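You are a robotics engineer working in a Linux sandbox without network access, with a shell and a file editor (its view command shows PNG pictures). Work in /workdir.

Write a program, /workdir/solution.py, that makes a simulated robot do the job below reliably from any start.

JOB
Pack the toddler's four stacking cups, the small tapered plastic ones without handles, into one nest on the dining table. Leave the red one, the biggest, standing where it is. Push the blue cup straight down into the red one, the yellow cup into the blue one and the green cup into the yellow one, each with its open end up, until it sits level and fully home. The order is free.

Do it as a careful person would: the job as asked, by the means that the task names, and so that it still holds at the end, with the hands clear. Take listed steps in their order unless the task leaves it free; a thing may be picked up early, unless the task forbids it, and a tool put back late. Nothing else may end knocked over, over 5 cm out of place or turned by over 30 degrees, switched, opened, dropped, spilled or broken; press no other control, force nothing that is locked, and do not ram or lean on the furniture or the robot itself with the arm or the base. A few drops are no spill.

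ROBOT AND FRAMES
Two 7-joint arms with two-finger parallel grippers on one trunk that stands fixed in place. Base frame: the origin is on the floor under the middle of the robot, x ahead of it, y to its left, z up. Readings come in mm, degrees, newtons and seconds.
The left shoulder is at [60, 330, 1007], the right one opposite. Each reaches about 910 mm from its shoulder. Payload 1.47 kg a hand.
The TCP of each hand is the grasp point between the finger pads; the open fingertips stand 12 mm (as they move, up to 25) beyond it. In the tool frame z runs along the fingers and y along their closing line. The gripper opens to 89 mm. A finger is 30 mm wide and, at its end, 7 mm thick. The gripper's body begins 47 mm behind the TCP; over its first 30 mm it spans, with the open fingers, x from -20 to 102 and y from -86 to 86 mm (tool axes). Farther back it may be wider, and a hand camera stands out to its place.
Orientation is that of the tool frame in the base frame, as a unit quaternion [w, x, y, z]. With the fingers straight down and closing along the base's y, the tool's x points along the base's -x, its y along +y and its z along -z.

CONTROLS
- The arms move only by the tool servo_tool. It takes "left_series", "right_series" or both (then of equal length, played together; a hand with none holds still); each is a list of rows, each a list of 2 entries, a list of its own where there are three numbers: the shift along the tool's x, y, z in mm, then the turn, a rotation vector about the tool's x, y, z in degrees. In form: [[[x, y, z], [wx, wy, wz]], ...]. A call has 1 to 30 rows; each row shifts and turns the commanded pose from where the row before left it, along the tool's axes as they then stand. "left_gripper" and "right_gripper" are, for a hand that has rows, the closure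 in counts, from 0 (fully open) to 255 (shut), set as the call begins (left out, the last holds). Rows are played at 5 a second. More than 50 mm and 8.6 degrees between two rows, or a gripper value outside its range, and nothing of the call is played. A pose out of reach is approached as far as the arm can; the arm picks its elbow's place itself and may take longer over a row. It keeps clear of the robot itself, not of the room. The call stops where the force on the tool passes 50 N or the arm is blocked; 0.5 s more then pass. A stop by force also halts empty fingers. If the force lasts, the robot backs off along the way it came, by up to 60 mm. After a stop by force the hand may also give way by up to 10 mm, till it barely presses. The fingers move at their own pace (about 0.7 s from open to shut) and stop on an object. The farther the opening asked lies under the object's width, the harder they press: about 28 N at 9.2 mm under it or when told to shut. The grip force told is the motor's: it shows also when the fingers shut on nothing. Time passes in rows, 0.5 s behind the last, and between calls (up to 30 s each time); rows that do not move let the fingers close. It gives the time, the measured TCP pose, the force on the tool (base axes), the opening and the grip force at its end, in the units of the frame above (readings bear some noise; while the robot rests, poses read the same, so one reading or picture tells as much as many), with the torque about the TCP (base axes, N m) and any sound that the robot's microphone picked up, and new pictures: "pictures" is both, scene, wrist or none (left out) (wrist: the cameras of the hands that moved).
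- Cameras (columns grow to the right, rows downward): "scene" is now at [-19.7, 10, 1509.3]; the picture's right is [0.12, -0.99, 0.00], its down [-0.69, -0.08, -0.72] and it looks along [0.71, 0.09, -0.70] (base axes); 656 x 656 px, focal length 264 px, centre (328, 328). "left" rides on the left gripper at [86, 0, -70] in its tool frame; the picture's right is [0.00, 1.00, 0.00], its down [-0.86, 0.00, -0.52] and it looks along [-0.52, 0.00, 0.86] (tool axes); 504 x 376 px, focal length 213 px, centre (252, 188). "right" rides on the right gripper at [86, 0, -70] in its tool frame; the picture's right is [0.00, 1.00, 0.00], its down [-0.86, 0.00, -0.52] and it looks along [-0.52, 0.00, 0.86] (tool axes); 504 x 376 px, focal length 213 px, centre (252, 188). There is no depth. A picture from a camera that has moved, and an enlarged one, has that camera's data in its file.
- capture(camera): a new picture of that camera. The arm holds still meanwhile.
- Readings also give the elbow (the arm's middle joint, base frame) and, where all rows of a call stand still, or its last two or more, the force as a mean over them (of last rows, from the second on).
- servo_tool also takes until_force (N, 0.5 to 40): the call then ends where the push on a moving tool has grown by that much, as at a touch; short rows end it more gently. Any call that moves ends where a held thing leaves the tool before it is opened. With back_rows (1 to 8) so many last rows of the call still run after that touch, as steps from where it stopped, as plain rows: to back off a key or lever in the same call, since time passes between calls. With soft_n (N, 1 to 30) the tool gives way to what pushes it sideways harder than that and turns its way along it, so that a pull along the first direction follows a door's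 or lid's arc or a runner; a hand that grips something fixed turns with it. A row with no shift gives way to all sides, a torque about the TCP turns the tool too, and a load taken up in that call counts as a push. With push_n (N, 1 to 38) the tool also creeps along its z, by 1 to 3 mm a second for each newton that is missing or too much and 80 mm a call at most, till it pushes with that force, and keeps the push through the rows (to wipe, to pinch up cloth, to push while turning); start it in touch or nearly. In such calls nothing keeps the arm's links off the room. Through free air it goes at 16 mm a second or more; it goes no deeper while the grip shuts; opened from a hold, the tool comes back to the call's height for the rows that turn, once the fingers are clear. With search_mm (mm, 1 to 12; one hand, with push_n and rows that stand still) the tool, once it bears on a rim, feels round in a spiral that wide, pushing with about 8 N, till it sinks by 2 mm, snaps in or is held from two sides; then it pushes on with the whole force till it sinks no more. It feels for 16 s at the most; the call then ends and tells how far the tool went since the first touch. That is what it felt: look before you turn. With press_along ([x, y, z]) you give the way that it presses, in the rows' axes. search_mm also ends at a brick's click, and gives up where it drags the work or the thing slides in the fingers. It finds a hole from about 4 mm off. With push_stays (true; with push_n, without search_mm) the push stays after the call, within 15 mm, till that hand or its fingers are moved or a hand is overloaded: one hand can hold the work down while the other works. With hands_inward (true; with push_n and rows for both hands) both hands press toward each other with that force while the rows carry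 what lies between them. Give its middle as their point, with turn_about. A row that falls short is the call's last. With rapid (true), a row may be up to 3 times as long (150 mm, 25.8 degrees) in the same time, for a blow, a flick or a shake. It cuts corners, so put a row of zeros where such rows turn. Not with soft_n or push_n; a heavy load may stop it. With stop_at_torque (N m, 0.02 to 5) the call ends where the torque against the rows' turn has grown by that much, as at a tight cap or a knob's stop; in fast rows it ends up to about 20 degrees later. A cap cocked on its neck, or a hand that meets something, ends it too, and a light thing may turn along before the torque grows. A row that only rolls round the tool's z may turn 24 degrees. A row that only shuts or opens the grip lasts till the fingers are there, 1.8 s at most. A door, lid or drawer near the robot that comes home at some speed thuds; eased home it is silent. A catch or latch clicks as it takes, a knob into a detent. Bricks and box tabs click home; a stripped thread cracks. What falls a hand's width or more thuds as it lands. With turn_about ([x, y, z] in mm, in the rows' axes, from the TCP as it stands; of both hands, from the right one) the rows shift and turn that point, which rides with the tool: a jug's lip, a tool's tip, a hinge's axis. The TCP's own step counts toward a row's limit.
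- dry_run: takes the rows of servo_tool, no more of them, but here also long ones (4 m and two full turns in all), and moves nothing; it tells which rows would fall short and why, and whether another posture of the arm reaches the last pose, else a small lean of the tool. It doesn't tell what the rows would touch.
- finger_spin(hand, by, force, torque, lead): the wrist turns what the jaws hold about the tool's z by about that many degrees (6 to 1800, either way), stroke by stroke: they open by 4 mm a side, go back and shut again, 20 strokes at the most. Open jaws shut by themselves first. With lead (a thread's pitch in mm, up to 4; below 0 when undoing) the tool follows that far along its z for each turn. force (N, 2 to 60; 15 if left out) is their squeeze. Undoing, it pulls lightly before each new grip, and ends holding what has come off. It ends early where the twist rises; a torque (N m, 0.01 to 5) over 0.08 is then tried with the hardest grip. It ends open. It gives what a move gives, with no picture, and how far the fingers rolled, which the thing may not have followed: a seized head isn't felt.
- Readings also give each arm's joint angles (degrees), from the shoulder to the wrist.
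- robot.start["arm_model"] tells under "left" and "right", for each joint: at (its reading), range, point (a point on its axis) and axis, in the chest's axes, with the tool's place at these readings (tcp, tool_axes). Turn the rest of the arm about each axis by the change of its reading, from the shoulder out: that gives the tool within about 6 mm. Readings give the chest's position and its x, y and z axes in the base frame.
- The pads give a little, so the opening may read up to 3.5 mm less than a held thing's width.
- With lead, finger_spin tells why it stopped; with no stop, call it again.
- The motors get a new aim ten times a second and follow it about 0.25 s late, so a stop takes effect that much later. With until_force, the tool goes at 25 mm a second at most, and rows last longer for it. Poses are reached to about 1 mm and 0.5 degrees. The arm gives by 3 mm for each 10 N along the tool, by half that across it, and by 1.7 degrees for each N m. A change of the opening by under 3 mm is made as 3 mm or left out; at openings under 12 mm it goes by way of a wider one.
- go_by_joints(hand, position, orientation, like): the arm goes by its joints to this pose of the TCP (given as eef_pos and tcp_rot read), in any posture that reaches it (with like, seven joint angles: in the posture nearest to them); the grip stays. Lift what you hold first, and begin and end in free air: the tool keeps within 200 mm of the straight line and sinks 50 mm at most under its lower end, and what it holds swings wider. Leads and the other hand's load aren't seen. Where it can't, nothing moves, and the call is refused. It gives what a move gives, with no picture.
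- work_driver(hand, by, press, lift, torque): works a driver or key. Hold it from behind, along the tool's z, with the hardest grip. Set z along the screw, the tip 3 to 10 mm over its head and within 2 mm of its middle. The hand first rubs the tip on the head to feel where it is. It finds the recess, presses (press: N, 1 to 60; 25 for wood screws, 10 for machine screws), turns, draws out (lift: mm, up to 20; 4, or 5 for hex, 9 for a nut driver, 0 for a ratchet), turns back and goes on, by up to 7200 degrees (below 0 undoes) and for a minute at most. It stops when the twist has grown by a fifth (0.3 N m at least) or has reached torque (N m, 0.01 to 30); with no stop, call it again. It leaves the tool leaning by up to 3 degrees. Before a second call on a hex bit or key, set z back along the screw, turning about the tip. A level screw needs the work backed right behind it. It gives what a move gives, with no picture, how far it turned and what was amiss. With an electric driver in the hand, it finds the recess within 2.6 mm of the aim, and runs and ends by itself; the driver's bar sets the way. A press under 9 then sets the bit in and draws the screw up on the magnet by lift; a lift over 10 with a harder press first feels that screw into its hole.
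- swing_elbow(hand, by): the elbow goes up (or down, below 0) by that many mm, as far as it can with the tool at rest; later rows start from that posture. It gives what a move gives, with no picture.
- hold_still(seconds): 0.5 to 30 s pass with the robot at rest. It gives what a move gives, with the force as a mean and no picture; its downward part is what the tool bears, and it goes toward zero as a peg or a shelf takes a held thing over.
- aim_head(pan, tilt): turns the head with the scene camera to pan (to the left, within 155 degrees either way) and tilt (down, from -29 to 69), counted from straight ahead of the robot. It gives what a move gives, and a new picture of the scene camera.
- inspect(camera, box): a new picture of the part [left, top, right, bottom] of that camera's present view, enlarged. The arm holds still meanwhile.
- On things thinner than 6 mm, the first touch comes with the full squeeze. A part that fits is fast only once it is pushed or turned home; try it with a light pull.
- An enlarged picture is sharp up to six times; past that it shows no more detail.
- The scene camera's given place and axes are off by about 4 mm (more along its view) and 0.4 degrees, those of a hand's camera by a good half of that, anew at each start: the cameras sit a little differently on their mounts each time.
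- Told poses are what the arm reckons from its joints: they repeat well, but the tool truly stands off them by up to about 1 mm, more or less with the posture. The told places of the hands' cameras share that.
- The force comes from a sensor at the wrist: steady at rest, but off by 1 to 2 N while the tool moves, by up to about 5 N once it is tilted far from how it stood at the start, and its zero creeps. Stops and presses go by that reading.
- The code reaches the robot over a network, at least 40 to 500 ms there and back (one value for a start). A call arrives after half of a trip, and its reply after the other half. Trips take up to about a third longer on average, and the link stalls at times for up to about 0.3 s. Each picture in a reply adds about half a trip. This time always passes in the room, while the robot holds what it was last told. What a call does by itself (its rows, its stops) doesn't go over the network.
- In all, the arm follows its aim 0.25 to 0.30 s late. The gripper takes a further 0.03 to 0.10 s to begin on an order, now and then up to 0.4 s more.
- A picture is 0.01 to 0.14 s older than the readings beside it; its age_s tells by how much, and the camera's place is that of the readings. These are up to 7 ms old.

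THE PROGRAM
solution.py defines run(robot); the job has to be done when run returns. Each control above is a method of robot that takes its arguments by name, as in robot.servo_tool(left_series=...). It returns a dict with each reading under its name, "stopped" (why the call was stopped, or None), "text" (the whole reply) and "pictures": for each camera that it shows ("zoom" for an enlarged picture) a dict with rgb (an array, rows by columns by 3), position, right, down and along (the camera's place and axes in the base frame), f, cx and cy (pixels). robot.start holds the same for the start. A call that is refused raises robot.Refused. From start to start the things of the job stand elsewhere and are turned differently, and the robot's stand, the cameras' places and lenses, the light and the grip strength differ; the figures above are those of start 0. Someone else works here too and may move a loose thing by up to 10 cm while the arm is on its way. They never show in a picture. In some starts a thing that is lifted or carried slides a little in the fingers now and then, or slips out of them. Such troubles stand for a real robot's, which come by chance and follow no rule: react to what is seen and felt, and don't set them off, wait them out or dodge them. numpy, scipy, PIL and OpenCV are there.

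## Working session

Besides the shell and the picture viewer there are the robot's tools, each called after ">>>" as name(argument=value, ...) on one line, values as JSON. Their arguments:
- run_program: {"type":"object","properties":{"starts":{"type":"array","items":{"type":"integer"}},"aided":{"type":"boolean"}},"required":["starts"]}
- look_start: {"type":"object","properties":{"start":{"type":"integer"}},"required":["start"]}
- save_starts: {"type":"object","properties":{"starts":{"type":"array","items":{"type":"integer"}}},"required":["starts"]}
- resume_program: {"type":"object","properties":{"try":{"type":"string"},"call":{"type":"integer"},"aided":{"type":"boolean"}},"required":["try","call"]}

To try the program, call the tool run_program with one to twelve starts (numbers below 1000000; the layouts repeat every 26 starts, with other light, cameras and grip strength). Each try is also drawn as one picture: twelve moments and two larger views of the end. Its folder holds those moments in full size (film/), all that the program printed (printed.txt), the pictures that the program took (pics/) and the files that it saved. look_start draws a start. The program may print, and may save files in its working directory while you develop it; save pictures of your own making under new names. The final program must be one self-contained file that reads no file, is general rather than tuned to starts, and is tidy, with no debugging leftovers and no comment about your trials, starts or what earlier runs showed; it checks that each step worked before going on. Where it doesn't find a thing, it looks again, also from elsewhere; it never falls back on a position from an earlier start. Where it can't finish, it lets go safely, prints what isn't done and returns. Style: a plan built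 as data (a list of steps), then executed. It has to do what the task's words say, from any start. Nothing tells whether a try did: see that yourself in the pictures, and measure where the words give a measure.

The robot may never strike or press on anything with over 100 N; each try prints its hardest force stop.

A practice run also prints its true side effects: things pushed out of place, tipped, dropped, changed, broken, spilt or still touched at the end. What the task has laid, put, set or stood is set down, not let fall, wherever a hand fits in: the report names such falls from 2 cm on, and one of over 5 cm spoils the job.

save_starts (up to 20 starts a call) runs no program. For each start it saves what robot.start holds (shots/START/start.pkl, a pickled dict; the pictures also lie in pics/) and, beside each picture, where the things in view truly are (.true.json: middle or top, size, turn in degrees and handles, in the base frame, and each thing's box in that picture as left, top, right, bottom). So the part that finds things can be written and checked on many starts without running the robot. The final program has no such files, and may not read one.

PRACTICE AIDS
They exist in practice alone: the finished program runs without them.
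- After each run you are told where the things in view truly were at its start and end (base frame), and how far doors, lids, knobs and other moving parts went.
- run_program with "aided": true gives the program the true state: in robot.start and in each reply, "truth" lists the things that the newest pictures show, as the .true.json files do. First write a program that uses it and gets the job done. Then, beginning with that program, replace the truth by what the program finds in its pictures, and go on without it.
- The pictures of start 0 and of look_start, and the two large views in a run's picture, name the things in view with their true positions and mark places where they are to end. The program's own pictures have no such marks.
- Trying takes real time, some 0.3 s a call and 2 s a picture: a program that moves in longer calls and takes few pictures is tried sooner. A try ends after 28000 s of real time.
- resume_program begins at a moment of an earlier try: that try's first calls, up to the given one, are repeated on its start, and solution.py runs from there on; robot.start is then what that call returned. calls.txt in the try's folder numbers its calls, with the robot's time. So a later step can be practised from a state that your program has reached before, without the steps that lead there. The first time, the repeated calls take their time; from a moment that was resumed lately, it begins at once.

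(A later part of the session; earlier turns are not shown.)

```bash
cd /workdir && cat src/e_job.py
```

```text
# ---------------------------------------------------------------------------- the job

FIELD = ((400, -400), (1050, 550))  # the part of the table where cups may stand
FRONT = 590.0  # no cup is taken nearer to the table's edge than this
SPOTS = np.mgrid[FRONT:801:15.0, -105:346:15.0].reshape(2, -1).T  # where cups may be taken
MIDDLE = np.array([635.0, 0.0])  # both hands work upright here
HEAD_VIEWS = [(5, 45), (20, 38), (-12, 52)]  # pan, tilt
SIGHT_ERROR = 25.0  # the head camera may place a cup so much farther off than it stands
LOOKOUTS = [("left", (660, 230, 980)), ("right", (660, -70, 980))]
VIEW_OFFSETS = [(-50, 0, -190), (25, 80, -155), (25, -80, -155)]  # from a fallen cup, in tool axes
ALOFT = TRAVEL + 45  # TCP height at which a fallen cup is turned
CARRY = 17.0  # a cup is carried so far over the table
BERTH = 20.0  # and so far from the other cups
FLOOR = 4.0  # thickness of a cup's floor
FACET = 22.5  # the cups' facets repeat after this turn
TWISTS = [FACET / 2, -FACET / 4, -FACET / 2, FACET / 4]
SLACK = 1.2  # a cup is home when it is felt less than this over its seat
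FLOOR_PUSH, RIM_PUSH = 25.0, 15.0

Stance = namedtuple("Stance", "hand tilt headings")


def rim_height(name):
    return TABLE + CUPS[name].height


class Job:
    """What is known about the cups, and the steps that pack them."""

    def __init__(self, robot):
        self.robot = robot
        self.arms = {hand: Arm(robot, hand) for hand in SHOULDERS}
        self.arm = self.arms["left"]
        self.nests = {name: [name] for name in CUPS}  # each standing cup, with those in it
        self.places = {}  # of the standing cups
        self.set_heading = {}  # the hand's heading when it last let go of a cup
        self.bites = {name: cup.bite for name, cup in CUPS.items()}  # deeper after a slip
        self.twists = dict.fromkeys(CUPS, 0)  # how often each cup has been turned in its seat
        self.in_doubt = False  # whether a cup may have fallen over
        self.seats = {}  # for each cup that is home, how far its foot is over the outer one's

    # ---- finding

    def nest_of(self, name):
        return next(outer for outer, names in self.nests.items() if name in names)

    def sight(self, picture, outer, spread, least):
        """Note where the picture shows this nest, near its known place; False if it doesn't."""
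        before = self.places[outer]
        place, quality = find_cup(picture, self.nests[outer], (before - spread, before + spread))
        if quality >= least:
            self.places[outer] = place
        return quality >= least

    def views(self):
        """Pictures of the table: from the head, then from each hand."""
        for pan, tilt in HEAD_VIEWS:
            whole = self.robot.aim_head(pan=pan, tilt=tilt)["pictures"]["scene"]
            corners = project(whole, [(x, y, TABLE + 25) for x in (450, 1050) for y in (-300, 480)])
            corners = np.clip(corners, 0, whole["rgb"].shape[1::-1])
            box = [int(edge) for edge in (*corners.min(0), *corners.max(0))]
            yield self.robot.inspect(camera="scene", box=box)["pictures"]["zoom"]
        for hand, lookout in LOOKOUTS:
            self.use(hand).move(lookout, tool_axes(0, 35), OPEN, rest=1, pictures="wrist")
            yield self.arm.picture()

    def survey(self):
        """Find out afresh where the cups stand, and which stand in which."""
        for arm in self.arms.values():
            arm.park()
        known, places, nests = self.places, {}, {}
        views, missing = self.views(), list(CUPS)
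        while missing:
            name = missing[0]
            regions = [(known[name] - 40, known[name] + 40), FIELD] if name in known else [FIELD]
            views, pictures = tee(views)
            finds = (find_nest(picture, missing, regions) for picture in pictures)
            found = next(filter(None, finds), None)
            if not found:
                raise Astray(f"no upright {name} cup is in sight")
            place, nests[name] = found
            agrees = name in known and distance(known[name], place) < 15
            places[name] = known[name] if agrees else place
            missing = [other for other in missing if other not in nests[name]]
            self.seats.pop(name, None)
        self.places, self.nests = places, nests

    def look(self, outer):
        """Find a nest in the hand's last picture, and its neighbours too; how far it moved."""
        picture, before = self.arm.picture(), self.places[outer]
        for other, place in self.places.items():
            if other not in (outer, self.arm.held) and distance(place, before) < 150:
                self.sight(picture, other, 30, 0.7)
        least = 0.25 if self.arm.held else 0.6 if len(self.nests[outer]) == 1 else 0.35
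        if not self.sight(picture, outer, 140, least):
            raise Astray(f"the {outer} cup isn't where it was")
        return distance(before, self.places[outer])

    def check_place(self, name, lift):
        """See in the hand's last picture that a cup is at its place, so high over the table."""
        place = self.places[name]
        seen, quality = fit_outline(self.arm.picture(), name, cup_shape(name) + lift * UP, place)
        if quality < 0.35 or distance(seen, place) > 5:
            raise Trouble(f"the {name} cup has shifted")

    # ---- reaching

    def use(self, hand):
        """Make this hand the working one, with the other out of the way."""
        if hand != self.arm.hand:
            self.arm.park()
            self.arm = self.arms[hand]
        return self.arm

    def crowding(self, tcp, axes, opening):
        """How far the hand comes inside a margin round the cups other than the one under it."""
        points = tcp + hand_points(opening) @ axes.T
        return max((intrusion(points, name, standing(name, place))
                    for name, place in self.places.items()
                    if name != self.arm.held and distance(place, tcp) > 30), default=0.0)

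    def stance(self, sites, opening, tilts=range(10, 67, 2), swing=0):
        """The best hand and tilt, and a heading for each site (a TCP position); None if none."""
        choices = []
        for hand in SHOULDERS:
            for tilt in tilts:
                best = [self.heading(hand, tilt, np.array(site), opening, swing) for site in sites]
                if None not in best:
                    cost = tilt + sum(cost for cost, _ in best) + 12 * (hand != self.arm.hand)
                    choices.append((cost, Stance(hand, tilt, [heading for _, heading in best])))
        return min(choices)[1] if choices else None

    def heading(self, hand, tilt, site, opening, swing):
        """The cost and value of the best heading at a site; None if it is out of reach."""
        outward, choices = bearing(hand, site), []
        for aside in (0, 12, -12, 25, -25, 40, -40):
            heading = outward + aside
            need = max(stretch(hand, np.array([*site[:2], z]), tool_axes(heading + turn, tilt))
                       for z in (site[2], TRAVEL) for turn in {-swing, swing})
            if need < REACH + 5:
                crowding = self.crowding(site, tool_axes(heading, tilt), opening)
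                strain = max(0.0, need - REACH + 14)
                choices.append((2 * crowding + 5 * strain + 0.1 * abs(aside), heading))
            if not choices or crowding == 0:
                break
        if choices:
            cost, heading = min(choices)
            return cost + 0.02 * distance(site, SHOULDERS[hand]), heading
        return None

    def approach(self, outer, choose):
        """Hover over a nest, in the stance that choose() gives, till it is seen to stay put."""
        stance, chosen_for = None, None
        for _ in range(8):
            place = self.places[outer]
            if stance is None or distance(place, chosen_for) > 4:
                stance, chosen_for = choose(), place
                if stance is None:
                    raise Trouble(f"the {outer} cup is out of reach")
            arm, axes = self.use(stance.hand), tool_axes(stance.headings[0], stance.tilt)
            arm.rise()
            arm.reach([*place, TRAVEL], axes, opening=OPEN, rest=2, pictures="wrist")
            if self.look(outer) < 3:
                return stance
        raise Trouble(f"the {outer} cup keeps moving")

    # ---- carrying

    def grip_pose(self, name, place, lift, axes):
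        """Where the TCP is when it holds a cup by the rim, so high over this place on the table."""
        width = 2 * CUPS[name].rim
        pad, tip = axes @ (fingertip(width, -4.5) - [0, 0, 11.5]), axes @ fingertip(width - 3)
        return np.array([*(place - pad[:2]), rim_height(name) + lift - self.bites[name] - tip[2]])

    def check_hold(self):
        arm, width = self.arm, 2 * CUPS[self.arm.held].rim
        if not (arm.grips() and width - 8 < arm.opening < width + 3):
            raise Trouble(f"the {arm.held} cup isn't well in the fingers")

    def carry(self, place, lift, axes=None, **options):
        """Move the held cup straight to a place, with its foot so high over the table."""
        arm = self.arm
        axes = arm.axes if axes is None else axes
        arm.reach(self.grip_pose(arm.held, place, lift, axes), axes, step=20, **options)
        self.check_hold()

    def reach_down(self, name, grip, opening):
        """Lower the TCP to a position, watching the cup there; False if the hand is stopped."""
        arm = self.arm
        arm.reach([*grip[:2], TRAVEL], opening=opening, rest=1)
        for height in (20, 0):
            if arm.reach(grip + height * UP, step=10, rest=1, until_force=3, pictures="wrist"):
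                arm.rise()
                return False
            self.check_place(name, 0)
        return True

    def by_room(self, name, spots):
        """These spots, those first that are well clear of the other cups and near the middle."""
        others = np.array([place for other, place in self.places.items() if other != name])
        room = np.minimum(np.linalg.norm(spots[:, None] - others, axis=2).min(1), 150)
        return spots[np.argsort(0.15 * np.linalg.norm(spots - MIDDLE, axis=1) - room)]

    def stretched_to(self, name):
        """The stance that gets closest to a far cup."""
        hand = min(SHOULDERS, key=lambda hand: distance(SHOULDERS[hand], self.places[name]))
        return Stance(hand, 60, [bearing(hand, self.places[name])])

    def slide_clear(self, name):
        """Pinch the wall of a far or hemmed-in cup, and slide it toward the middle of the table."""
        arm, place, shoulder = self.arm, self.places[name], SHOULDERS[self.arm.hand]
        farthest = max(distance(place, shoulder) - 40, 780)
        ends = [spot for spot in place + 60 * SPOKES
                if spot[0] >= min(FRONT, place[0]) and distance(spot, shoulder) < farthest]
        if not ends:
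            raise Trouble(f"there is nowhere to slide the {name} cup to")
        end = self.by_room(name, np.array(ends))[0]
        sides = [place + way * (CUPS[name].rim - 2) * arm.axes[:2, 1] for way in (1, -1)]
        for side in sorted(sides, key=lambda side: distance(side, MIDDLE)):
            grip = [*side, rim_height(name) - 8] - arm.axes @ fingertip(26)
            if (distance(within_reach(arm.hand, grip, arm.axes), grip) < 20
                    and self.reach_down(name, grip, 26)):
                try:
                    arm.set_fingers(0)
                    arm.reach(arm.aim + [*(end - place), 0], step=5, until_force=8)
                finally:
                    arm.set_fingers(26)
                self.places[name] = end
                return
        raise Trouble(f"the fingers can't get at the {name} cup")

    def pick(self, name, goal):
        """Lift a cup by its rim, in a stance that also serves at the place goal() gives."""
        width = 2 * CUPS[name].rim
        opening = min(width + 14, OPEN)

        def choose():
            here, nearer = (*self.places[name], rim_height(name)), goal() - [SIGHT_ERROR, 0]
            return (self.stance([here, (*goal(), rim_height(name) + 10)], opening)
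                    or self.stance([here, (*nearer, rim_height(name) + 10)], opening, [60])
                    or self.stretched_to(name))

        for _ in range(4):
            stance = self.approach(name, choose)
            grip = self.grip_pose(name, self.places[name], 0, self.arm.axes)
            if len(stance.headings) == 2 and self.reach_down(name, grip, opening):
                self.arm.held = name
                self.arm.set_fingers(width - 15)
                self.check_hold()
                self.carry(self.places[name], CARRY)
                return stance
            self.slide_clear(name)
        raise Trouble(f"the {name} cup can't be taken")

    def gets_to(self, place, lift, axes):
        """Whether the hand can hold its cup so high over a place."""
        arm = self.arm
        return stretch(arm.hand, self.grip_pose(arm.held, place, lift, axes), axes) < REACH - 3

    def route(self, ends, tilt):
        """The held cup's shortest way to one of the ends: a bend, the end, and if it is clear."""
        name, hand = self.arm.held, self.arm.hand
        start = self.places[name]
        bends = [spot for spot in SPOTS
                 if self.gets_to(spot, CARRY, tool_axes(bearing(hand, spot), tilt))]
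        ways = np.array([(start, bend, end) for end in ends for bend in (start, *bends)])
        points = np.linspace(ways[:, :-1], ways[:, 1:], 40)
        clear = np.ones(len(ways), bool)
        for other, place in self.places.items():
            if other != name:
                need = min(CUPS[name].rim + CUPS[other].rim + BERTH, distance(place, start) - 1)
                clear &= np.linalg.norm(points - place, axis=3).min((0, 2)) > need
        length = np.linalg.norm(np.diff(ways, axis=1), axis=2).sum(1)
        best = np.lexsort([length.round(), ~clear])[0]
        return ways[best, 1], ways[best, 2], clear[best]

    def convey(self, ends, stance):
        """Carry the held cup to one of these places: low round the others, or else over them."""
        name, arm = self.arm.held, self.arm
        bend, end, clear = self.route(ends, stance.tilt)
        lift = CARRY if clear else CUPS["red"].height + BERTH
        if not clear:
            self.carry(self.places[name], lift)
        elif distance(bend, self.places[name]) > 0:
            self.carry(bend, lift, tool_axes(bearing(arm.hand, bend), stance.tilt))
        self.carry(end, lift, tool_axes(stance.headings[1], stance.tilt), rest=2, pictures="wrist")
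        self.places[name] = end
        self.check_place(name, lift)

    def let_go(self, opening=None):
        name, self.arm.held = self.arm.held, None
        self.arm.move(self.arm.aim + 0.5 * UP, opening=opening or 2 * CUPS[name].rim + 6.7, rest=3)

    def set_down(self, opening=None):
        """Stand the held cup on the table, at the last bare place that it was over."""
< truncated lines 298-381 >
...go into the {outer} one")
        self.check_hold()
        if not arm.lower(on_rim - 5, gently=True):
            raise Trouble(f"the {outer} cup wasn't there to take the {name} one")
        self.let_go()
        self.nests[nest] += self.nests.pop(name)
        del self.places[name]
        self.set_heading[name] = heading
        arm.rise()

    # ---- seating

    def floor_stance(self, place, most_tilt):
        return self.stance([(*place, TABLE + 30)], 0, range(0, most_tilt + 1, 2))

    def shut_tips_at(self, point):
        """The TCP position at which the shut fingers stand on this point."""
        axes = self.arm.axes
        tcp = point - axes @ fingertip(0, -17 * abs(axes[2, 0]))
        return np.array([*tcp[:2], point[2] + self.arm.height_error - (axes @ fingertip(0))[2]])

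    def feel(self, point, spread):
        """Rest the shut fingertips on what is up to spread over this point; how far over it is."""
        arm, tcp = self.arm, self.shut_tips_at(point)
        top = tcp[2] + spread + 3
        if arm.aim[2] > top + 3:
            arm.move([*tcp[:2], arm.aim[2]], opening=0, rest=3)
            if arm.lower(top):
                raise Astray("the fingers met something too soon")
        if not arm.lower(tcp[2] - 4, gently=True):
            raise Trouble("the fingers felt nothing")
        return arm.tcp[2] - tcp[2]

    def gauge(self, nest):
        """Touch the bare table near a nest, to know exactly how high the fingertips are there."""
        arm, place = self.arm, self.places[nest]
        if arm.gauged_at is not None and distance(arm.gauged_at, place) < 50:
            return
        for spot in sorted(SPOTS, key=lambda spot: distance(spot, place)):
            point = np.array([*spot, TABLE])
            tcp = self.shut_tips_at(point)
            if (all(distance(spot, other) > 75 for other in self.places.values())
                    and not self.crowding(tcp, arm.axes, 0)
                    and stretch(arm.hand, tcp, arm.axes) < REACH - 10):
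                arm.height_error += self.feel(point, 2)
                arm.gauged_at = place
                arm.rise()
                return

    def push_points(self, name):
        """Hover over a nested cup; where to push it, at their height if it stood on the table.

        That is its floor, or both sides of its rim if it is filled or in the red cup, which
        may stand too far off to reach down into.
        """
        nest, cup = self.nest_of(name), CUPS[name]
        if name == self.nests[nest][-1] and nest != "red":
            self.approach(nest, lambda: self.floor_stance(self.places[nest], 20))
            return [np.array([*self.places[nest], TABLE + FLOOR])], FLOOR_PUSH
        self.approach(nest, lambda: self.stance([(*self.places[nest], rim_height(name) + 20)], 0))
        middle, side = np.array([*self.places[nest], rim_height(name) - 1]), self.arm.axes[:, 1]
        return [middle + way * (cup.rim - 4.5) * side for way in (1, -1)], RIM_PUSH

    def twist(self, name, proud, turn):
        """Take what sticks out of the nest, lift it free, turn it and let it slide back.

        The outer cup may cling to it, so it first hangs just over the table till that has let
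        go. Gives False if nothing sticks out.
        """
        nest = self.nest_of(name)
        outer, widest = ("red", "blue") if name == "blue" else ("blue", "yellow")
        stance = self.approach(nest, lambda: self.stance(
            [(*self.places[nest], rim_height(nest) + 12)], OPEN, range(20, 67, 2), swing=17))
        arm, middle = self.arm, stance.headings[0] - turn / 2
        heading = middle + (self.set_heading.get(name, 0) - middle + FACET / 2) % FACET - FACET / 2
        level = rim_height(outer) + self.seats.get(outer, 0.0) + arm.height_error + 0.3
        width, wide = 2 * CUPS[name].rim, 2 * CUPS[widest].rim + 6.7
        before, after = tool_axes(heading, stance.tilt), tool_axes(heading + turn, stance.tilt)
        grip, release = ([*self.places[nest], level] - axes @ fingertip(width - 3)
                         for axes in (before, after))
        arm.reach([*grip[:2], TRAVEL], before, opening=wide, rest=1)
        sticks_out = (arm.reach(grip + 8 * UP, step=10, until_force=3)
                      or arm.lower(grip[2], gently=True))
        if not sticks_out:
            try:
                arm.set_fingers(width - 9)
                sticks_out = arm.grips()
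                if sticks_out:
                    lift = max(13 - proud, 5) * UP
                    arm.move(grip + 4 * UP)
                    self.robot.hold_still(seconds=min(12 + 4 * self.twists[name], 30))
                    arm.move(grip + lift)
                    arm.move(release + lift, after)
                    self.set_heading[name] = heading + turn
            finally:
                arm.set_fingers(wide)
        arm.rise()
        return sticks_out

    def press_down(self, name, seat):
        """Press a cup while that gets it deeper, unless it rides high; its height over its seat."""
        points, push = self.push_points(name)
        self.gauge(self.nest_of(name))
        before, proud = np.inf, RIDE
        while SLACK / 2 < proud < before - 0.3:
            felt = []
            for point in points:
                height = self.feel(point + seat * UP, RIDE)
                if height > RIDE / 2:
                    self.arm.rise()
                    return height
                self.arm.press(push)
                felt.append(self.feel(point + seat * UP, RIDE))
                self.arm.rise()
            before, proud = proud, max(felt)
        return proud

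    def push_home(self, name):
        """Press a cup home; while it rides on the outer one's facets, turn it and press again.

        A small excess that stays the same however the cup is turned is the feeling's error.
        """
        names = self.nests[self.nest_of(name)]
        under = names[1:names.index(name)]
        if name in self.seats or not set(under) <= set(self.seats):
            return
        seat, sunk = sum(self.seats[other] for other in under) + CUPS[name].seat, False
        for turn in [*TWISTS, None]:
            proud = self.press_down(name, seat)
            if proud < (RIDE / 2 if sunk else SLACK + 0.15 * min(self.twists[name], 8)):
                self.seats[name] = CUPS[name].seat + proud
                return
            if turn:
                sunk = not self.twist(name, proud, turn)
                self.twists[name] += 1
        raise Trouble(f"the {name} cup won't go home")

    # ---- mending

    def close_views(self, point):
        """Pictures of a point from three sides."""
        arm = self.use(min(SHOULDERS, key=lambda hand: distance(SHOULDERS[hand], point)))
        axes, pictures = tool_axes(bearing(arm.hand, point), 30), []
        for offset in VIEW_OFFSETS:
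            arm.reach(point + axes @ offset, axes, opening=OPEN, rest=2, pictures="wrist")
            pictures.append(arm.picture())
        return pictures

    def examine(self):
        """The poses of the cups that aren't in another one, biggest first."""
        for arm in self.arms.values():
            arm.park()
        overview = next(self.views())
        poses = {"red": standing("red", self.places["red"])}
        middles, aimed_at, pictures = [poses["red"].middle], None, []
        for name in list(CUPS)[1:]:
            point = spot_colour(overview, name, self.places[self.nest_of(name)])
            if point is None or distance(point, MIDDLE) > 500:
                continue
            if aimed_at is None or distance(aimed_at, point) > 60:
                aimed_at, pictures = point, self.close_views(point)
            pose = fit_pose(pictures, name, point)
            if pose:
                if np.linalg.norm(middles - pose.middle, axis=1).min() > 18:
                    poses[name] = pose
                middles.append(pose.middle)
        return poses

    def best_grasp(self, name, poses):
        """How to take a cup in any pose: the hand, its TCP and axes, and the tilt to end with."""
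        cup, pose, choices = CUPS[name], poses[name], []
        shape = pose.middle + (cup_shape(name) - standing(name, (0, 0)).middle) @ pose.frame.T
        pad = fingertip(2 * cup.rim, 0) - [0, 0, 11.5]
        outside = np.vstack([hand_points(OPEN), hand_points(2 * cup.foot)])
        for side, tilt in product(range(0, 360, 10), range(-180, 180, 10)):
            axes, righted = pose.frame @ tool_axes(side, tilt), np.clip(tilt, -10, 60)
            x_rise, y_rise, z_rise = axes[2]
            if x_rise < -0.3 or abs(y_rise) > 0.6 or z_rise > -0.45:
                continue
            for hand, bite in product(SHOULDERS, (5, 18, 30)):
                tcp = pose.middle + (cup.height / 2 - bite) * pose.frame[:, 2] - axes @ pad
                raised = max(TABLE + 5 - tcp[2] - (outside @ axes[2]).min(), 0)
                tcp, backward = tcp + raised * UP, np.cross(UP, axes[:, 1]) @ inward(hand, tcp)
                if (backward > 0.4 or ((shape - tcp) @ axes[:, 2]).min() < -44
                        or stretch(hand, tcp, axes) > REACH - 12):
                    continue
                crowding = sum(intrusion(tcp + outside @ axes.T, other, poses[other]) ** 2
                               for other in poses if other != name)
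                cost = (abs(tilt - righted) + 0.3 * crowding + raised + 0.5 * bite
                        + 30 * abs(y_rise) + 20 * z_rise + 15 * backward)
                choices.append((cost, hand, tcp, axes, righted))
        if not choices:
            raise Trouble(f"the fallen {name} cup is out of reach")
        return min(choices, key=lambda choice: choice[0])[1:]

    def stand_up(self, name, poses):
        """Take a fallen cup, turn its mouth up as far as the wrist goes, and set it down clear.

        If the fingers close on a bigger cup that it sticks in, that one is taken along.
        """
        hand, tcp, axes, tilt = self.best_grasp(name, poses)
        arm, across, mouth = self.use(hand), axes[:, 1], poses[name].frame[:, 2]
        above = within_reach(hand, tcp + (UP - across[2] * across) * 140, axes)
        arm.swing(above, axes)
        arm.set_fingers(OPEN)
        if arm.move(tcp, step=10, until_force=3):
            arm.move(above)
            raise Trouble(f"the fingers can't get at the fallen {name} cup")
        arm.set_fingers(2 * CUPS[name].foot - 12)
        if not arm.grips():
            arm.move(above, opening=OPEN)
            raise Trouble(f"the fingers missed the fallen {name} cup")
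        arm.held = next((cup for cup in ("green", "yellow")
                         if CUPS[cup].rim >= max(CUPS[name].rim, arm.opening / 2 - 1)), "blue")
        arm.reach(tcp + [*25 * mouth[:2], max(25 * mouth[2], 4)], step=10)
        self.places[arm.held] = arm.aim[:2]
        arm.reach([*arm.aim[:2], ALOFT], step=20)
        self.places[arm.held] = self.turn_up(tilt)
        self.set_down(OPEN)

    def can_set_down(self, spot, axes):
        """Whether the hand, so turned, has the reach and the room to set its cup down at a spot."""
        arm, (low, high) = self.arm, np.array([[*spot, TABLE + 30], [*spot, ALOFT]])
        room = min(distance(spot, place) for name, place in self.places.items() if name != arm.held)
        return (room > 105 and not self.crowding(low, axes, OPEN)
                and max(stretch(arm.hand, tcp, axes) for tcp in (low, high)) < REACH - 10)

    def turn_up(self, tilt):
        """Swing the held cup to over a free spot, with the hand at about this tilt; that spot.

        If the arm finds no way to swing, it gives a spot where the cup can be taken afresh.
        """
        arm, spots = self.arm, self.by_room(self.arm.held, SPOTS)[::2]
        for lean, spot in product((tilt, max(tilt, 5)), spots):
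            axes = tool_axes(bearing(arm.hand, spot), lean)
            if self.can_set_down(spot, axes):
                with suppress(self.robot.Refused):
                    arm.swing(np.array([*spot, ALOFT]), axes)
                    return spot
        inland = (spot for spot in spots if spot[0] > 700 and self.can_set_down(spot, arm.axes))
        return next(inland, arm.aim[:2])

    def right_cups(self):
        """If in doubt, look closely at the cups, and stand up any that don't stand on the table."""
        doubt, self.in_doubt = self.in_doubt, False
        if not (doubt and self.places):
            return
        for _ in range(8):
            poses = self.examine()
            fallen = [name for name, pose in poses.items() if pose.frame[2, 2] < 0.9
                      or pose.middle[2] > standing(name, (0, 0)).middle[2] + 15]
            if not fallen:
                return
            self.places = {name: self.places[self.nest_of(name)] for name in CUPS}
            self.places.update({name: pose.middle[:2] for name, pose in poses.items()})
            self.nests, self.seats = {name: [name] for name in CUPS}, {}
            self.stand_up(fallen[-1], poses)
        raise Trouble("a fallen cup won't stand up")

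    def undone(self):
        return [f"the {name} cup isn't pressed home"
                for name in list(CUPS)[1:] if name not in self.seats]

    def recover(self):
        """Set down what the hand still holds, and raise the hand."""
        arm = self.arm
        for _ in range(3):
            try:
                if arm.held and arm.grips():
                    self.set_down()
                elif arm.held:
                    self.bites[arm.held] = min(self.bites[arm.held] + 1.5, 16)
                    for name in self.nests[arm.held]:
                        self.seats.pop(name, None)
                    self.let_go()
                arm.rise()
                return
            except (Trouble, self.robot.Refused) as trouble:
                print(f"Trouble: {trouble}.")


Step = namedtuple("Step", "action cups")
PLAN = [
    Step(Job.right_cups, ()),
    Step(Job.survey, ()),
    Step(Job.bring_near, ("blue",)),
    Step(Job.put_into, ("yellow", "blue")),
    Step(Job.push_home, ("yellow",)),
    Step(Job.put_into, ("green", "yellow")),
    Step(Job.push_home, ("green",)),
    Step(Job.put_into, ("blue", "red")),
    Step(Job.push_home, ("blue",)),
    Step(Job.survey, ()),
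]
ROUNDS = 20  # after a trouble the plan is gone through again; each step skips what is done


def run(robot):
    job, last = Job(robot), None
    for _ in range(ROUNDS):
        try:
            for step in PLAN:
                step.action(job, *step.cups)
            if not job.undone():
                print("The four cups are nested and pressed home.")
                return
        except (Trouble, robot.Refused) as trouble:
            print(f"Trouble: {trouble}.")
            job.in_doubt = isinstance(trouble, Astray) or str(trouble) == last
            last = str(trouble)
            job.recover()
    print(f"Not done: {', '.join(job.undone()) or 'the finished nest could not be checked'}.")
```

```bash
cd /workdir && sed -n 292,385p src/e_job.py
```

```text
    def let_go(self, opening=None):
        name, self.arm.held = self.arm.held, None
        self.arm.move(self.arm.aim + 0.5 * UP, opening=opening or 2 * CUPS[name].rim + 6.7, rest=3)

    def set_down(self, opening=None):
        """Stand the held cup on the table, at the last bare place that it was over."""
        name, arm = self.arm.held, self.arm
        grip = self.grip_pose(name, self.places[name], 0, arm.axes)
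        if distance(grip, arm.aim) > 10:
            arm.rise()
            arm.move([*grip[:2], TRAVEL], step=20)
        if not arm.lower(grip[2] + 8):
            arm.lower(TABLE + 2 - (arm.axes @ fingertip(arm.opening))[2], gently=True)
        self.let_go(opening)
        arm.rise()

    def serves(self, name, place):
        """Whether a hand can reach down into a cup at this place, and carry the others there."""
        here = (*place, rim_height(name))
        return self.floor_stance(place, 10) and all(
            self.stance([here, (*there, rim_height(name))], OPEN, range(10, 63, 4))
            for other, there in self.places.items() if other != name)

    def bring_near(self, name):
        """Move a cup to where it can be filled and pressed, unless it stands at such a place."""
        if name not in self.nests or self.serves(name, self.places[name]):
            return
        spots = self.by_room(name, SPOTS)[:30]
        spot = next((spot for spot in spots if self.serves(name, spot)), spots[0])
        if distance(spot, self.places[name]) < 30:
            return
        self.convey([spot], self.pick(name, lambda: spot))
        self.set_down()

    def places_beside(self, nest, stance):
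        """Places for the held cup, over the table, from where its hand's camera sees this nest."""
        heading, gap = stance.headings[1], CUPS[self.arm.held].rim + CUPS[nest].rim + BERTH + 4
        sides = np.radians(heading + np.arange(80, 281, 10))
        ring = self.places[nest] + gap * np.column_stack([np.cos(sides), np.sin(sides)])
        axes = tool_axes(heading, stance.tilt)
        places = [place for place in ring
                  if self.gets_to(place, 0, axes) and self.gets_to(place, 80, axes)]
        if not places:
            raise Trouble(f"the {nest} cup is out of reach")
        least = min(FRONT, max(place[0] for place in places))
        return [place for place in places if place[0] >= least]

    def match_facets(self, nest, stance):
        """Turn the held cup, inside a nest, till its facets match the outer cup's; the heading.

        It is let down lightly at several turns, and fits half a facet from where it rides highest.
        """
        arm, place = self.arm, self.places[nest]
        lift = CUPS[arm.held].seat + RIDE + 4
        turns, heights = FACET * (np.arange(6) - 2.5) / 6, []
        if arm.lower(self.grip_pose(arm.held, place, lift + 4, arm.axes)[2]):
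            raise Trouble(f"the {arm.held} cup didn't go into the {nest} one")
        for turn in turns:
            self.carry(place, lift, tool_axes(stance.headings[1] + turn, stance.tilt))
            free = arm.aim
            if not arm.move(free - 14 * UP, step=1, until_force=1.3):
                raise Trouble(f"the {nest} cup wasn't there to take the {arm.held} one")
            heights.append(arm.tcp[2])
            arm.move(free, step=10)
        phase = np.angle(np.dot(heights, np.exp(2j * np.pi * turns / FACET)))
        highest = phase / (2 * np.pi) * FACET
        heading = stance.headings[1] + highest % FACET - FACET / 2
        self.carry(place, lift, tool_axes(heading, stance.tilt))
        return heading

    def put_into(self, name, outer):
        """Lower a cup into the next bigger one till the fingers meet the nest's rim."""
        if name not in self.nests:
            return
        nest = self.nest_of(outer)
        stance = self.pick(name, lambda: self.places[nest])
        self.convey(self.places_beside(nest, stance), stance)
        arm = self.arm
        if self.look(nest) > 4:
            arm.move(arm.aim, rest=3, pictures="wrist")
            if self.look(nest) > 3:
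                raise Trouble(f"the {nest} cup is moving")
        for place, over in ((name, BERTH), (nest, BERTH), (nest, 8)):
            self.carry(self.places[place], CUPS[nest].height + over)
        if distance(arm.aim, self.grip_pose(name, self.places[nest], 0, arm.axes)) > 3:
            raise Trouble(f"the {nest} cup is out of reach")
        heading = self.match_facets(nest, stance) if outer == "red" else stance.headings[1]
        on_rim = rim_height(nest) - (arm.axes @ fingertip(arm.opening))[2]
        if arm.lower(on_rim + 5):
            raise Trouble(f"the {name} cup didn't go into the {outer} one")
        self.check_hold()
        if not arm.lower(on_rim - 5, gently=True):
            raise Trouble(f"the {outer} cup wasn't there to take the {name} one")
        self.let_go()
```

```bash
cd /workdir && cat src/d_arm.py; sed -n 205,282p runs/081_start193/calls.txt | cut -c1-200; ls runs/081_start193/ runs/081_start193/pics | tail -50
```

```text
# ---------------------------------------------------------------------------- the arms

SHOULDERS = {"left": np.array([60.0, 330.0, 1007.0]), "right": np.array([60.0, -330.0, 1007.0])}
PARKS = {"left": [330.0, 450.0, 1080.0], "right": [330.0, -450.0, 1080.0]}
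USUAL_JOINTS = [-10.0, 5.0, 20.0, 120.0, -5.0, 45.0, 5.0]
OPEN = 88.7  # the gripper's widest opening
REACH = 646.0  # the farthest that a wrist gets from its shoulder
TRAVEL = TABLE + 130  # TCP height at which the fingers and a held cup clear the other cups
STILL = [[0.0, 0.0, 0.0], [0.0, 0.0, 0.0]]


class Trouble(Exception):
    """Something didn't go as planned."""


class Astray(Trouble):
    """A cup isn't seen or felt to stand as it should."""


def distance(a, b):
    """The level distance between two points."""
    return float(np.hypot(a[0] - b[0], a[1] - b[1]))


def tool_axes(heading, tilt):
    """Fingers down, leaning by tilt toward the heading, and closing across the heading."""
    return Rotation.from_euler("ZYZ", [heading, 180 - tilt, 180], degrees=True).as_matrix()


def fingertip(opening, x=-15.0):
    """A point between the fingers' ends, in the tool frame; x = -15 is lowest as they lean."""
    return np.array([x, 0.0, np.sqrt(55 ** 2 - (opening / 2 - 8.9) ** 2) - 30])


def hand_points(opening):
    """Points on the outside of the fingers and the gripper's body, in the tool frame."""
    half, end = opening / 2, fingertip(opening)[2]
    sections = [(half + 7, end), (half + 10, end - 20), (half + 26, end - 40), (half + 42, -47)]
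    fingers = [(x, side * y, z) for y, z in sections for x in (-17, 17) for side in (1, -1)]
    return np.array(fingers + list(product((-20, 40, 100), range(-80, 81, 40), (-47, -77))))


def intrusion(points, name, pose):
    """How far any of these points comes inside a margin round a cup."""
    x, y, z = ((points - pose.middle) @ pose.frame).T
    cup = CUPS[name]
    return np.minimum(cup.rim + 10 - np.hypot(x, y), cup.height / 2 + 12 - abs(z)).max(initial=0)


def stretch(hand, tcp, axes):
    """How far from the shoulder this pose needs the wrist."""
    wrist = tcp - 247 * axes[:, 2] - SHOULDERS[hand]
    along = wrist @ axes[:, 2]
    return np.hypot(along, np.linalg.norm(wrist - along * axes[:, 2]) - 76)


def inward(hand, point):
    """The level direction from a point to the shoulder."""
    return (SHOULDERS[hand] - point) * [1, 1, 0] / distance(SHOULDERS[hand], point)


def within_reach(hand, tcp, axes):
    """This TCP position, drawn level toward the shoulder as far as the reach needs."""
    while stretch(hand, tcp, axes) > REACH - 3 and distance(tcp, SHOULDERS[hand]) > 500:
        tcp = tcp + inward(hand, tcp)
    return tcp


def bearing(hand, point):
    """The heading from the shoulder to a point."""
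    return np.degrees(np.arctan2(point[1] - SHOULDERS[hand][1], point[0] - SHOULDERS[hand][0]))


class Arm:
    """One arm. It keeps track of its commanded pose (aim, axes) and checks every move."""

    def __init__(self, robot, hand):
        self.robot, self.hand = robot, hand
        self.mount_errors = []
        self.height_error, self.gauged_at = 0.0, None
        self.parked = False
        self.held = None
        self.read(robot.start)
        self.aim, self.axes = self.tcp, self.told_axes

    def read(self, reply):
        self.tcp = np.array(reply[f"{self.hand}_eef_pos"], float)
        self.told_axes = Rotation.from_quat(np.roll(reply[f"{self.hand}_tcp_rot"], -1)).as_matrix()
        self.force = np.array(reply[f"{self.hand}_ft_force"], float)
        self.opening = reply[f"{self.hand}_grip_width"]
        self.squeeze = reply[f"{self.hand}_grasp_force"]
        self.reply = reply

    def grips(self):
        return self.squeeze > 5

    def rows_to(self, aim, axes, step):
        turn = Rotation.from_matrix(self.axes.T @ axes).as_rotvec()
        need = max(np.linalg.norm(aim - self.aim) / step, np.degrees(np.linalg.norm(turn)) / 8)
        count = int(np.clip(np.ceil(need), 1, 27))
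        shift = self.axes.T @ (aim - self.aim) / count
        return [[Rotation.from_rotvec(-k * turn / count).apply(shift).tolist(),
                 np.degrees(turn / count).tolist()] for k in range(count)]

    def move(self, aim, axes=None, opening=None, step=45, rest=0, give=8, **options):
        """Go straight to a pose and rest there for some rows; True if a touch ended the move."""
        aim, axes = np.array(aim, float), self.axes if axes is None else axes
        if aim[2] + (axes @ fingertip(self.opening))[2] < TABLE - give:
            raise Trouble(f"the {self.hand} hand would meet the table")
        if opening is not None:
            options[f"{self.hand}_gripper"] = int(np.clip(round((OPEN - opening) / 0.349), 0, 255))
        rows = self.rows_to(aim, axes, step) + [STILL] * rest
        self.parked = False
        self.read(self.robot.servo_tool(**{f"{self.hand}_series": rows}, **options))
        stopped, too_far = self.reply["stopped"], "out of reach" in self.reply["text"]
        if not stopped and not too_far and np.linalg.norm(self.tcp - aim) > give:
            self.read(self.robot.servo_tool(**{f"{self.hand}_series": [STILL] * 5}, **options))
            stopped = self.reply["stopped"]
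        if stopped and "as much as was asked" in stopped:
            self.aim = self.tcp
            return True
        if stopped and "left the tool" in stopped and not self.held:
            self.aim, self.axes = self.tcp, self.told_axes
            return self.move(aim, axes, step=step, rest=rest, give=give, **options)
        self.arrive(aim, axes, 0 if too_far else give)
        return False

    def arrive(self, aim, axes, give):
        """Check that the last move has brought the TCP this near to its aim."""
        stopped = self.reply["stopped"]
        if stopped or np.linalg.norm(self.tcp - aim) > give:
            self.aim, self.axes = self.tcp, self.told_axes
            raise Trouble(f"the {self.hand} arm didn't arrive: {stopped or 'it fell short'}")
        self.aim, self.axes = aim, axes

    def reach(self, aim, axes=None, **options):
        """Like move, but only as far out as the arm gets."""
        axes = self.axes if axes is None else axes
        return self.move(within_reach(self.hand, np.array(aim, float), axes), axes, **options)

    def swing(self, aim, axes):
        """Go through free air to a pose, by the joints and into the arm's usual posture."""
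        self.parked = False
        self.read(self.robot.go_by_joints(
            hand=self.hand, position=aim.tolist(), like=USUAL_JOINTS,
            orientation=np.roll(Rotation.from_matrix(axes).as_quat(), 1).tolist()))
        self.arrive(aim, axes, 8)

    def set_fingers(self, opening):
        self.move(self.aim, opening=opening, rest=3)

    def lower(self, height, gently=False):
        """Go straight down to a height or to a touch; True if it touched."""
        step, force = (2, 2) if gently else (10, 4)
        return self.move([*self.aim[:2], height], step=step, until_force=force)

    def rise(self):
        if self.aim[2] < TRAVEL - 1:
            self.reach([*self.aim[:2], TRAVEL])

    def press(self, push):
        """From a touch, press straight down with this force and ease off again.

        The arm bends outward under the load, so its aim goes a little inward.
        """
        start = self.aim
        self.move(start + 2 * UP, rest=2)
        way = 0.28 * inward(self.hand, start) - UP
        try:
            if not self.move(start + (10 + 1.3 * push) * way, step=1.8, give=60, until_force=push):
                raise Trouble("the push didn't reach its force")
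        finally:
            self.move(start + 4 * UP, step=5, give=60)

    def picture(self):
        """The picture of the last move, with the camera's place corrected."""
        picture = dict(self.reply["pictures"][self.hand])
        if self.opening > OPEN - 1 and self.squeeze < 3 and len(self.mount_errors) < 5:
            error = mount_error(picture, self.tcp, self.told_axes)
            self.mount_errors += [] if error is None else [error]
        if self.mount_errors:
            correction = self.told_axes @ np.median(self.mount_errors, 0)
            picture["position"] = picture["position"] + correction
        return picture

    def park(self):
        """Go up and back beside the trunk, out of the head camera's view of the table."""
        if self.parked:
            return
        self.rise()
        aim, axes = np.array(PARKS[self.hand]), tool_axes(0, 20)
        if self.tcp[2] < TRAVEL + 60:
            self.move((self.aim + aim) / 2, give=80)
        self.swing(aim, axes)
        self.parked = True
205 422.4 s servo_tool
206 424.1 s servo_tool
207 426.2 s servo_tool
208 428.5 s servo_tool
209 431.1 s servo_tool
210 432.5 s servo_tool
211 436.6 s servo_tool
212 437.6 s servo_tool
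213 439.2 s servo_tool
214 440.4 s servo_tool
215 442.2 s servo_tool
216 444.5 s servo_tool
217 446.9 s servo_tool
218 448.3 s servo_tool
219 451.9 s servo_tool
220 453.7 s servo_tool
221 455.3 s servo_tool
222 456.3 s servo_tool
223 458.2 s servo_tool
224 460.4 s servo_tool
225 463.0 s servo_tool
226 464.4 s servo_tool
227 468.5 s servo_tool
228 469.7 s servo_tool
229 471.3 s servo_tool
230 472.4 s servo_tool
231 475.0 s servo_tool
232 477.3 s servo_tool
233 479.5 s servo_tool
234 481.0 s servo_tool
235 484.6 s servo_tool
236 485.8 s servo_tool
237 487.3 s servo_tool
238 488.4 s servo_tool
239 489.8 s servo_tool
240 491.3 s servo_tool
241 493.7 s servo_tool
242 495.3 s servo_tool
243 497.1 s servo_tool
244 498.9 s servo_tool
245 500.1 s servo_tool
246 501.5 s servo_tool
247 503.5 s servo_tool
248 505.8 s servo_tool
249 508.2 s servo_tool
250 509.6 s servo_tool
251 513.4 s servo_tool
252 514.6 s servo_tool
253 516.2 s servo_tool
254 517.4 s servo_tool
255 519.4 s servo_tool
256 521.7 s servo_tool
257 523.9 s servo_tool
258 525.3 s servo_tool
259 529.3 s servo_tool
260 531.2 s servo_tool
261 532.9 s servo_tool
262 533.9 s servo_tool
263 536.5 s servo_tool
264 538.8 s servo_tool
265 541.1 s servo_tool
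266 542.6 s servo_tool
267 546.3 s servo_tool
268 547.5 s servo_tool
269 549.1 s servo_tool
270 550.3 s servo_tool
271 552.1 s servo_tool
272 554.3 s servo_tool
273 556.7 s servo_tool
274 558.2 s servo_tool
275 562.1 s servo_tool
276 563.2 s servo_tool
277 564.7 s servo_tool
278 566.5 s servo_tool
279 570.0 s servo_tool
280 573.7 s go_by_joints
281 575.0 s aim_head
282 575.5 s inspect
052_left.json
052_left.png
062_left.json
062_left.png
074_left.json
074_left.png
077_left.json
077_left.png
078_left.json
078_left.png
082_left.json
082_left.png
116_scene.json
116_scene.png
117_zoom.json
117_zoom.png
118_left.json
118_left.png
145_scene.json
145_scene.png
146_zoom.json
146_zoom.png
147_scene.json
147_scene.png
148_zoom.json
148_zoom.png
149_left.json
149_left.png
168_left.json
168_left.png
223_left.json
223_left.png
230_left.json
230_left.png
241_scene.json
241_scene.png
242_zoom.json
242_zoom.png
243_left.json
243_left.png
244_left.json
244_left.png
280_left.json
280_left.png
287_left.json
287_left.png
325_scene.json
325_scene.png
326_zoom.json
326_zoom.png
```

```bash
cd /workdir && python3 -c "
from PIL import Image
ims=[Image.open(f'runs/081_start193/pics/{n}.png').convert('RGB') for n in ['168_left','223_left','230_left','243_left','244_left','280_left']]
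W,H=ims[0].size
o=Image.new('RGB',(W*3,H*2))
for i,m in enumerate(ims): o.paste(m,((i%3)*W,(i//3)*H))
o.save('/tmp/m193.png')
"; cat runs/081_start193/pics/230_left.json; echo; cat runs/081_start193/pics/243_left.json; echo; grep -n -v servo_tool runs/081_start193/calls.txt; ls runs/081_start193; cat dev/build.sh; ls dev
```

```text
{"position": [852.7, 1.6, 990.5], "right": [-0.3771, -0.9262, 0.0007], "down": [-0.8772, 0.3568, -0.3211], "along": [0.2971, -0.1218, -0.947], "f": 212.8, "cx": 252.0, "cy": 188.0, "age_s": 0.021}
{"position": [853.3, -17.2, 990.4], "right": [-0.3999, -0.9165, 0.0008], "down": [-0.8937, 0.3897, -0.2227], "along": [0.2037, -0.0897, -0.9749], "f": 212.8, "cx": 252.0, "cy": 188.0, "age_s": 0.018}
1:1 3.1 s go_by_joints
2:2 6.3 s go_by_joints
3:3 7.7 s aim_head
4:4 8.1 s inspect
90:90 179.9 s go_by_joints
91:91 181.3 s aim_head
92:92 181.7 s inspect
115:115 235.7 s go_by_joints
116:116 237.0 s aim_head
117:117 237.5 s inspect
118:118 239.9 s aim_head
119:119 240.3 s inspect
202:202 415.1 s go_by_joints
203:203 416.4 s aim_head
204:204 416.9 s inspect
280:280 573.7 s go_by_joints
281:281 575.0 s aim_head
282:282 575.5 s inspect
calls.txt
film
film.png
pics
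printed.txt
solution.py
cd /workdir; cat src/*.py > solution.py; if [ "$1" != final ]; then cat dev/debug.py >> solution.py; fi; python3 -m py_compile solution.py
E.pkl
build.sh
c1.py
collect.py
data.py
debug.py
e1.py
e10.py
e11.py
e12.py
e2.py
e3.py
e4.py
e5.py
e6.py
e7.py
e8.py
e9.py
ed.py
fall1.py
fing0.py
inject.py
lg.sh
lib0.py
lm.sh
load.py
m1.png
m2.png
mont.py
mover.py
pp.sh
prof.py
s1.py
s10.py
s2.py
s3.py
s4.py
s5.py
s6.py
s7.py
s8.py
s9.py
seats.py
seed.py
seen.py
sum.py
t1.py
t2.py
t3.py
t4.py
t5.py
t6.py
t7.py
t8.py
t9.py
v.png
v2.png
which.py
```

View /tmp/m193.png

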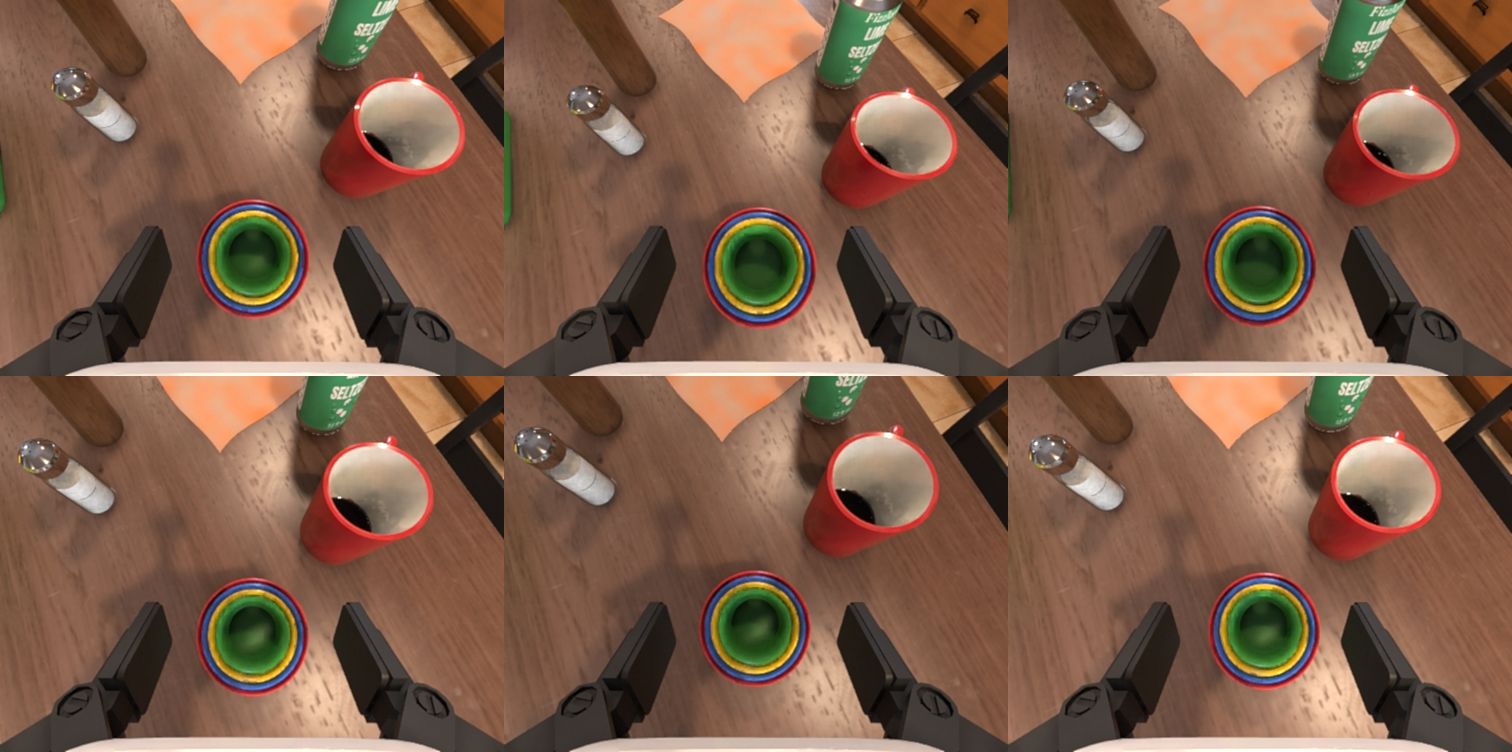

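```bash
cd /workdir && cat dev/debug.py dev/lg.sh && sh dev/build.sh && wc -l solution.py
```

```text
# ======== DEBUG WRAPPER
import sys as _sys, traceback as _tb, time as _time
import pickle as _pk
_LAST={}; _SEEN=[]
_LOG=open('log.txt','w'); _print=print
def print(*a):
    _print(*a,file=_LOG,flush=True)
    if str(a[0]).startswith(('Trouble','Not','The ','END')): _print(*a)
class _Proxy:
    def __init__(s, r): s._r=r; s.start=r.start; s.Refused=r.Refused; s.n=0
    def __getattr__(s, k):
        f=getattr(s._r,k)
        def call(**a):
            s.n+=1
            st=[x.name for x in _tb.extract_stack()[:-1] if x.name not in('<module>','run','_run_code','_run_module_as_main','move','_run','call','<lambda>','main','<listcomp>')]
            rep=f(**a)
            h=a.get('hand') or ('left' if 'left_series' in a else 'right' if 'right_series' in a else None)
            o=f"{s.n} {k[:5]} {'.'.join(st[-4:])}"
            if h:
                o+=f" {h[0]} t{rep['time_s']} {rep[h+'_eef_pos']} F{rep[h+'_ft_force']} w{rep[h+'_grip_width']} g{rep[h+'_grasp_force']}"
                if k=='go_by_joints': o+=f" J{rep[h+'_joint angles']}"
                if rep['stopped']: o+=' TOUCH' if 'as much as was asked' in rep['stopped'] else ' STOP '+rep['stopped']
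                ex=[x for x in rep['text'].split('\n') if x.strip() and not x.startswith(('left_','right_','time_s','chest','head','right joints allow','left joints allow')) and 'as much as was asked' not in x]
                if ex: o+=' '+str(ex)[:400]
            print(o)
            if rep.get('truth'):
                _LAST['truth']=rep['truth']
                T={{92:'red',82:'blue',72:'yellow',62:'green'}.get(int(round(max(t['size'])))):t for t in rep['truth'] if t['name']=='stacking cup'}
                print('     TRUE',' '.join(f"{str(n)[0]}{[round(v) for v in t['centre']]}y{int(t['yaw'])}"+(f"T{t['tilt']}" if t['tilt'] else '') for n,t in T.items()))
            return rep
        return call
_run=run
_find=find_cup
def find_cup(picture,names,region):
    p,q=_find(picture,names,region); _SEEN.append((picture,list(names),region,_LAST.get('truth'),p,q)); print('     see',names,None if p is None else p.round(1),round(q,2)); return p,q
_stance=Job.stance
def run(robot):
    try: _run(_Proxy(robot))
    finally: _pk.dump(_SEEN,open('seen.pkl','wb'))
    print('END'+'')
_POSES=[]
_fp=fit_pose
def fit_pose(pictures,name,point):
    p=_fp(pictures,name,point); _POSES.append((pictures,name,point,_LAST.get('truth'))); _pk.dump(_POSES,open('poses.pkl','wb')); return p
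#!/bin/sh
# lg.sh run from to : compact log
python3 - "$@" <<'PY'
import sys,re
run,a,b=sys.argv[1],int(sys.argv[2]),int(sys.argv[3])
n=0;last=None;out=[]
for l in open(f'/workdir/runs/{run}/log.txt'):
    l=l.rstrip()
    m=re.match(r'(\d+) ',l)
    if m: n=int(m.group(1))
    if not a<=n<=b: continue
    if 'TRUE' in l:
        items=re.findall(r'\w\[[^\]]*\]y-?\d+(?:T[\d.]+)?',l)
        ch=[i for i in items if last is None or i not in last]; last=items
        if ch: out[-1]+='  | '+' '.join(ch).replace(', ',',')
    elif m: out.append(l.replace('servo ','').replace(', ',',')[:135])
    else: out[-1]+='  '+l.strip().replace("'",'')
print('\n'.join(out))
PY
1221 solution.py
```

>>> run_program(starts=[193,201])

```text
start 193: the program ran to its end; ended at 395 s after 197 calls; force stops 0; side effects: none; picture: runs/082_start193/film.png
truly, at the start (base frame, mm): stacking cup middle [598.0, 137.0, 775.0], turned 10.0 degrees; stacking cup middle [855.0, 6.0, 778.0], turned 135.0 degrees; stacking cup middle [725.0, 132.0, 772.0], turned -49.0 degrees; stacking cup middle [829.0, 150.0, 769.0], turned 72.0 degrees
truly, at the end (base frame, mm): stacking cup middle [855.0, 4.0, 783.0], turned 10.0 degrees; stacking cup middle [855.0, 4.0, 778.0], turned 135.0 degrees; stacking cup middle [855.0, 4.0, 786.0], turned -45.0 degrees; stacking cup middle [855.0, 4.0, 787.0], turned 35.0 degrees
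truly, parts that move: lunch box lid turns from 0 (shut) to 130 (open) degrees: -0 at the start, -0 to -0 on the way, -0 at the end
Trouble: the left arm didn't arrive: stopped in row 4 (left hand): the held thing left the tool; the commanded pose is now the measured one.
Trouble: the blue cup isn't well in the fingers.
The four cups are nested and pressed home.
END

start 201: the program ran to its end; ended at 337 s after 190 calls; force stops 0; side effects: none; picture: runs/082_start201/film.png
truly, at the start (base frame, mm): stacking cup middle [677.0, -33.0, 775.0], turned 174.0 degrees; stacking cup middle [904.0, 75.0, 778.0], turned 149.0 degrees; stacking cup middle [556.0, 83.0, 772.0], turned 3.0 degrees; stacking cup middle [598.0, 197.0, 769.0], turned -174.0 degrees
truly, at the end (base frame, mm): stacking cup middle [906.0, 63.0, 783.0], turned -171.0 degrees; stacking cup middle [906.0, 63.0, 778.0], turned 154.0 degrees; stacking cup middle [906.0, 63.0, 786.0], turned 19.0 degrees; stacking cup middle [906.0, 63.0, 787.0], turned -171.0 degrees
truly, parts that move: lunch box lid turns from 0 (shut) to 130 (open) degrees: -0 at the start, -0 to -0 on the way, -0 at the end
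Trouble: the left arm didn't arrive: it fell short.
The four cups are nested and pressed home.
END
```

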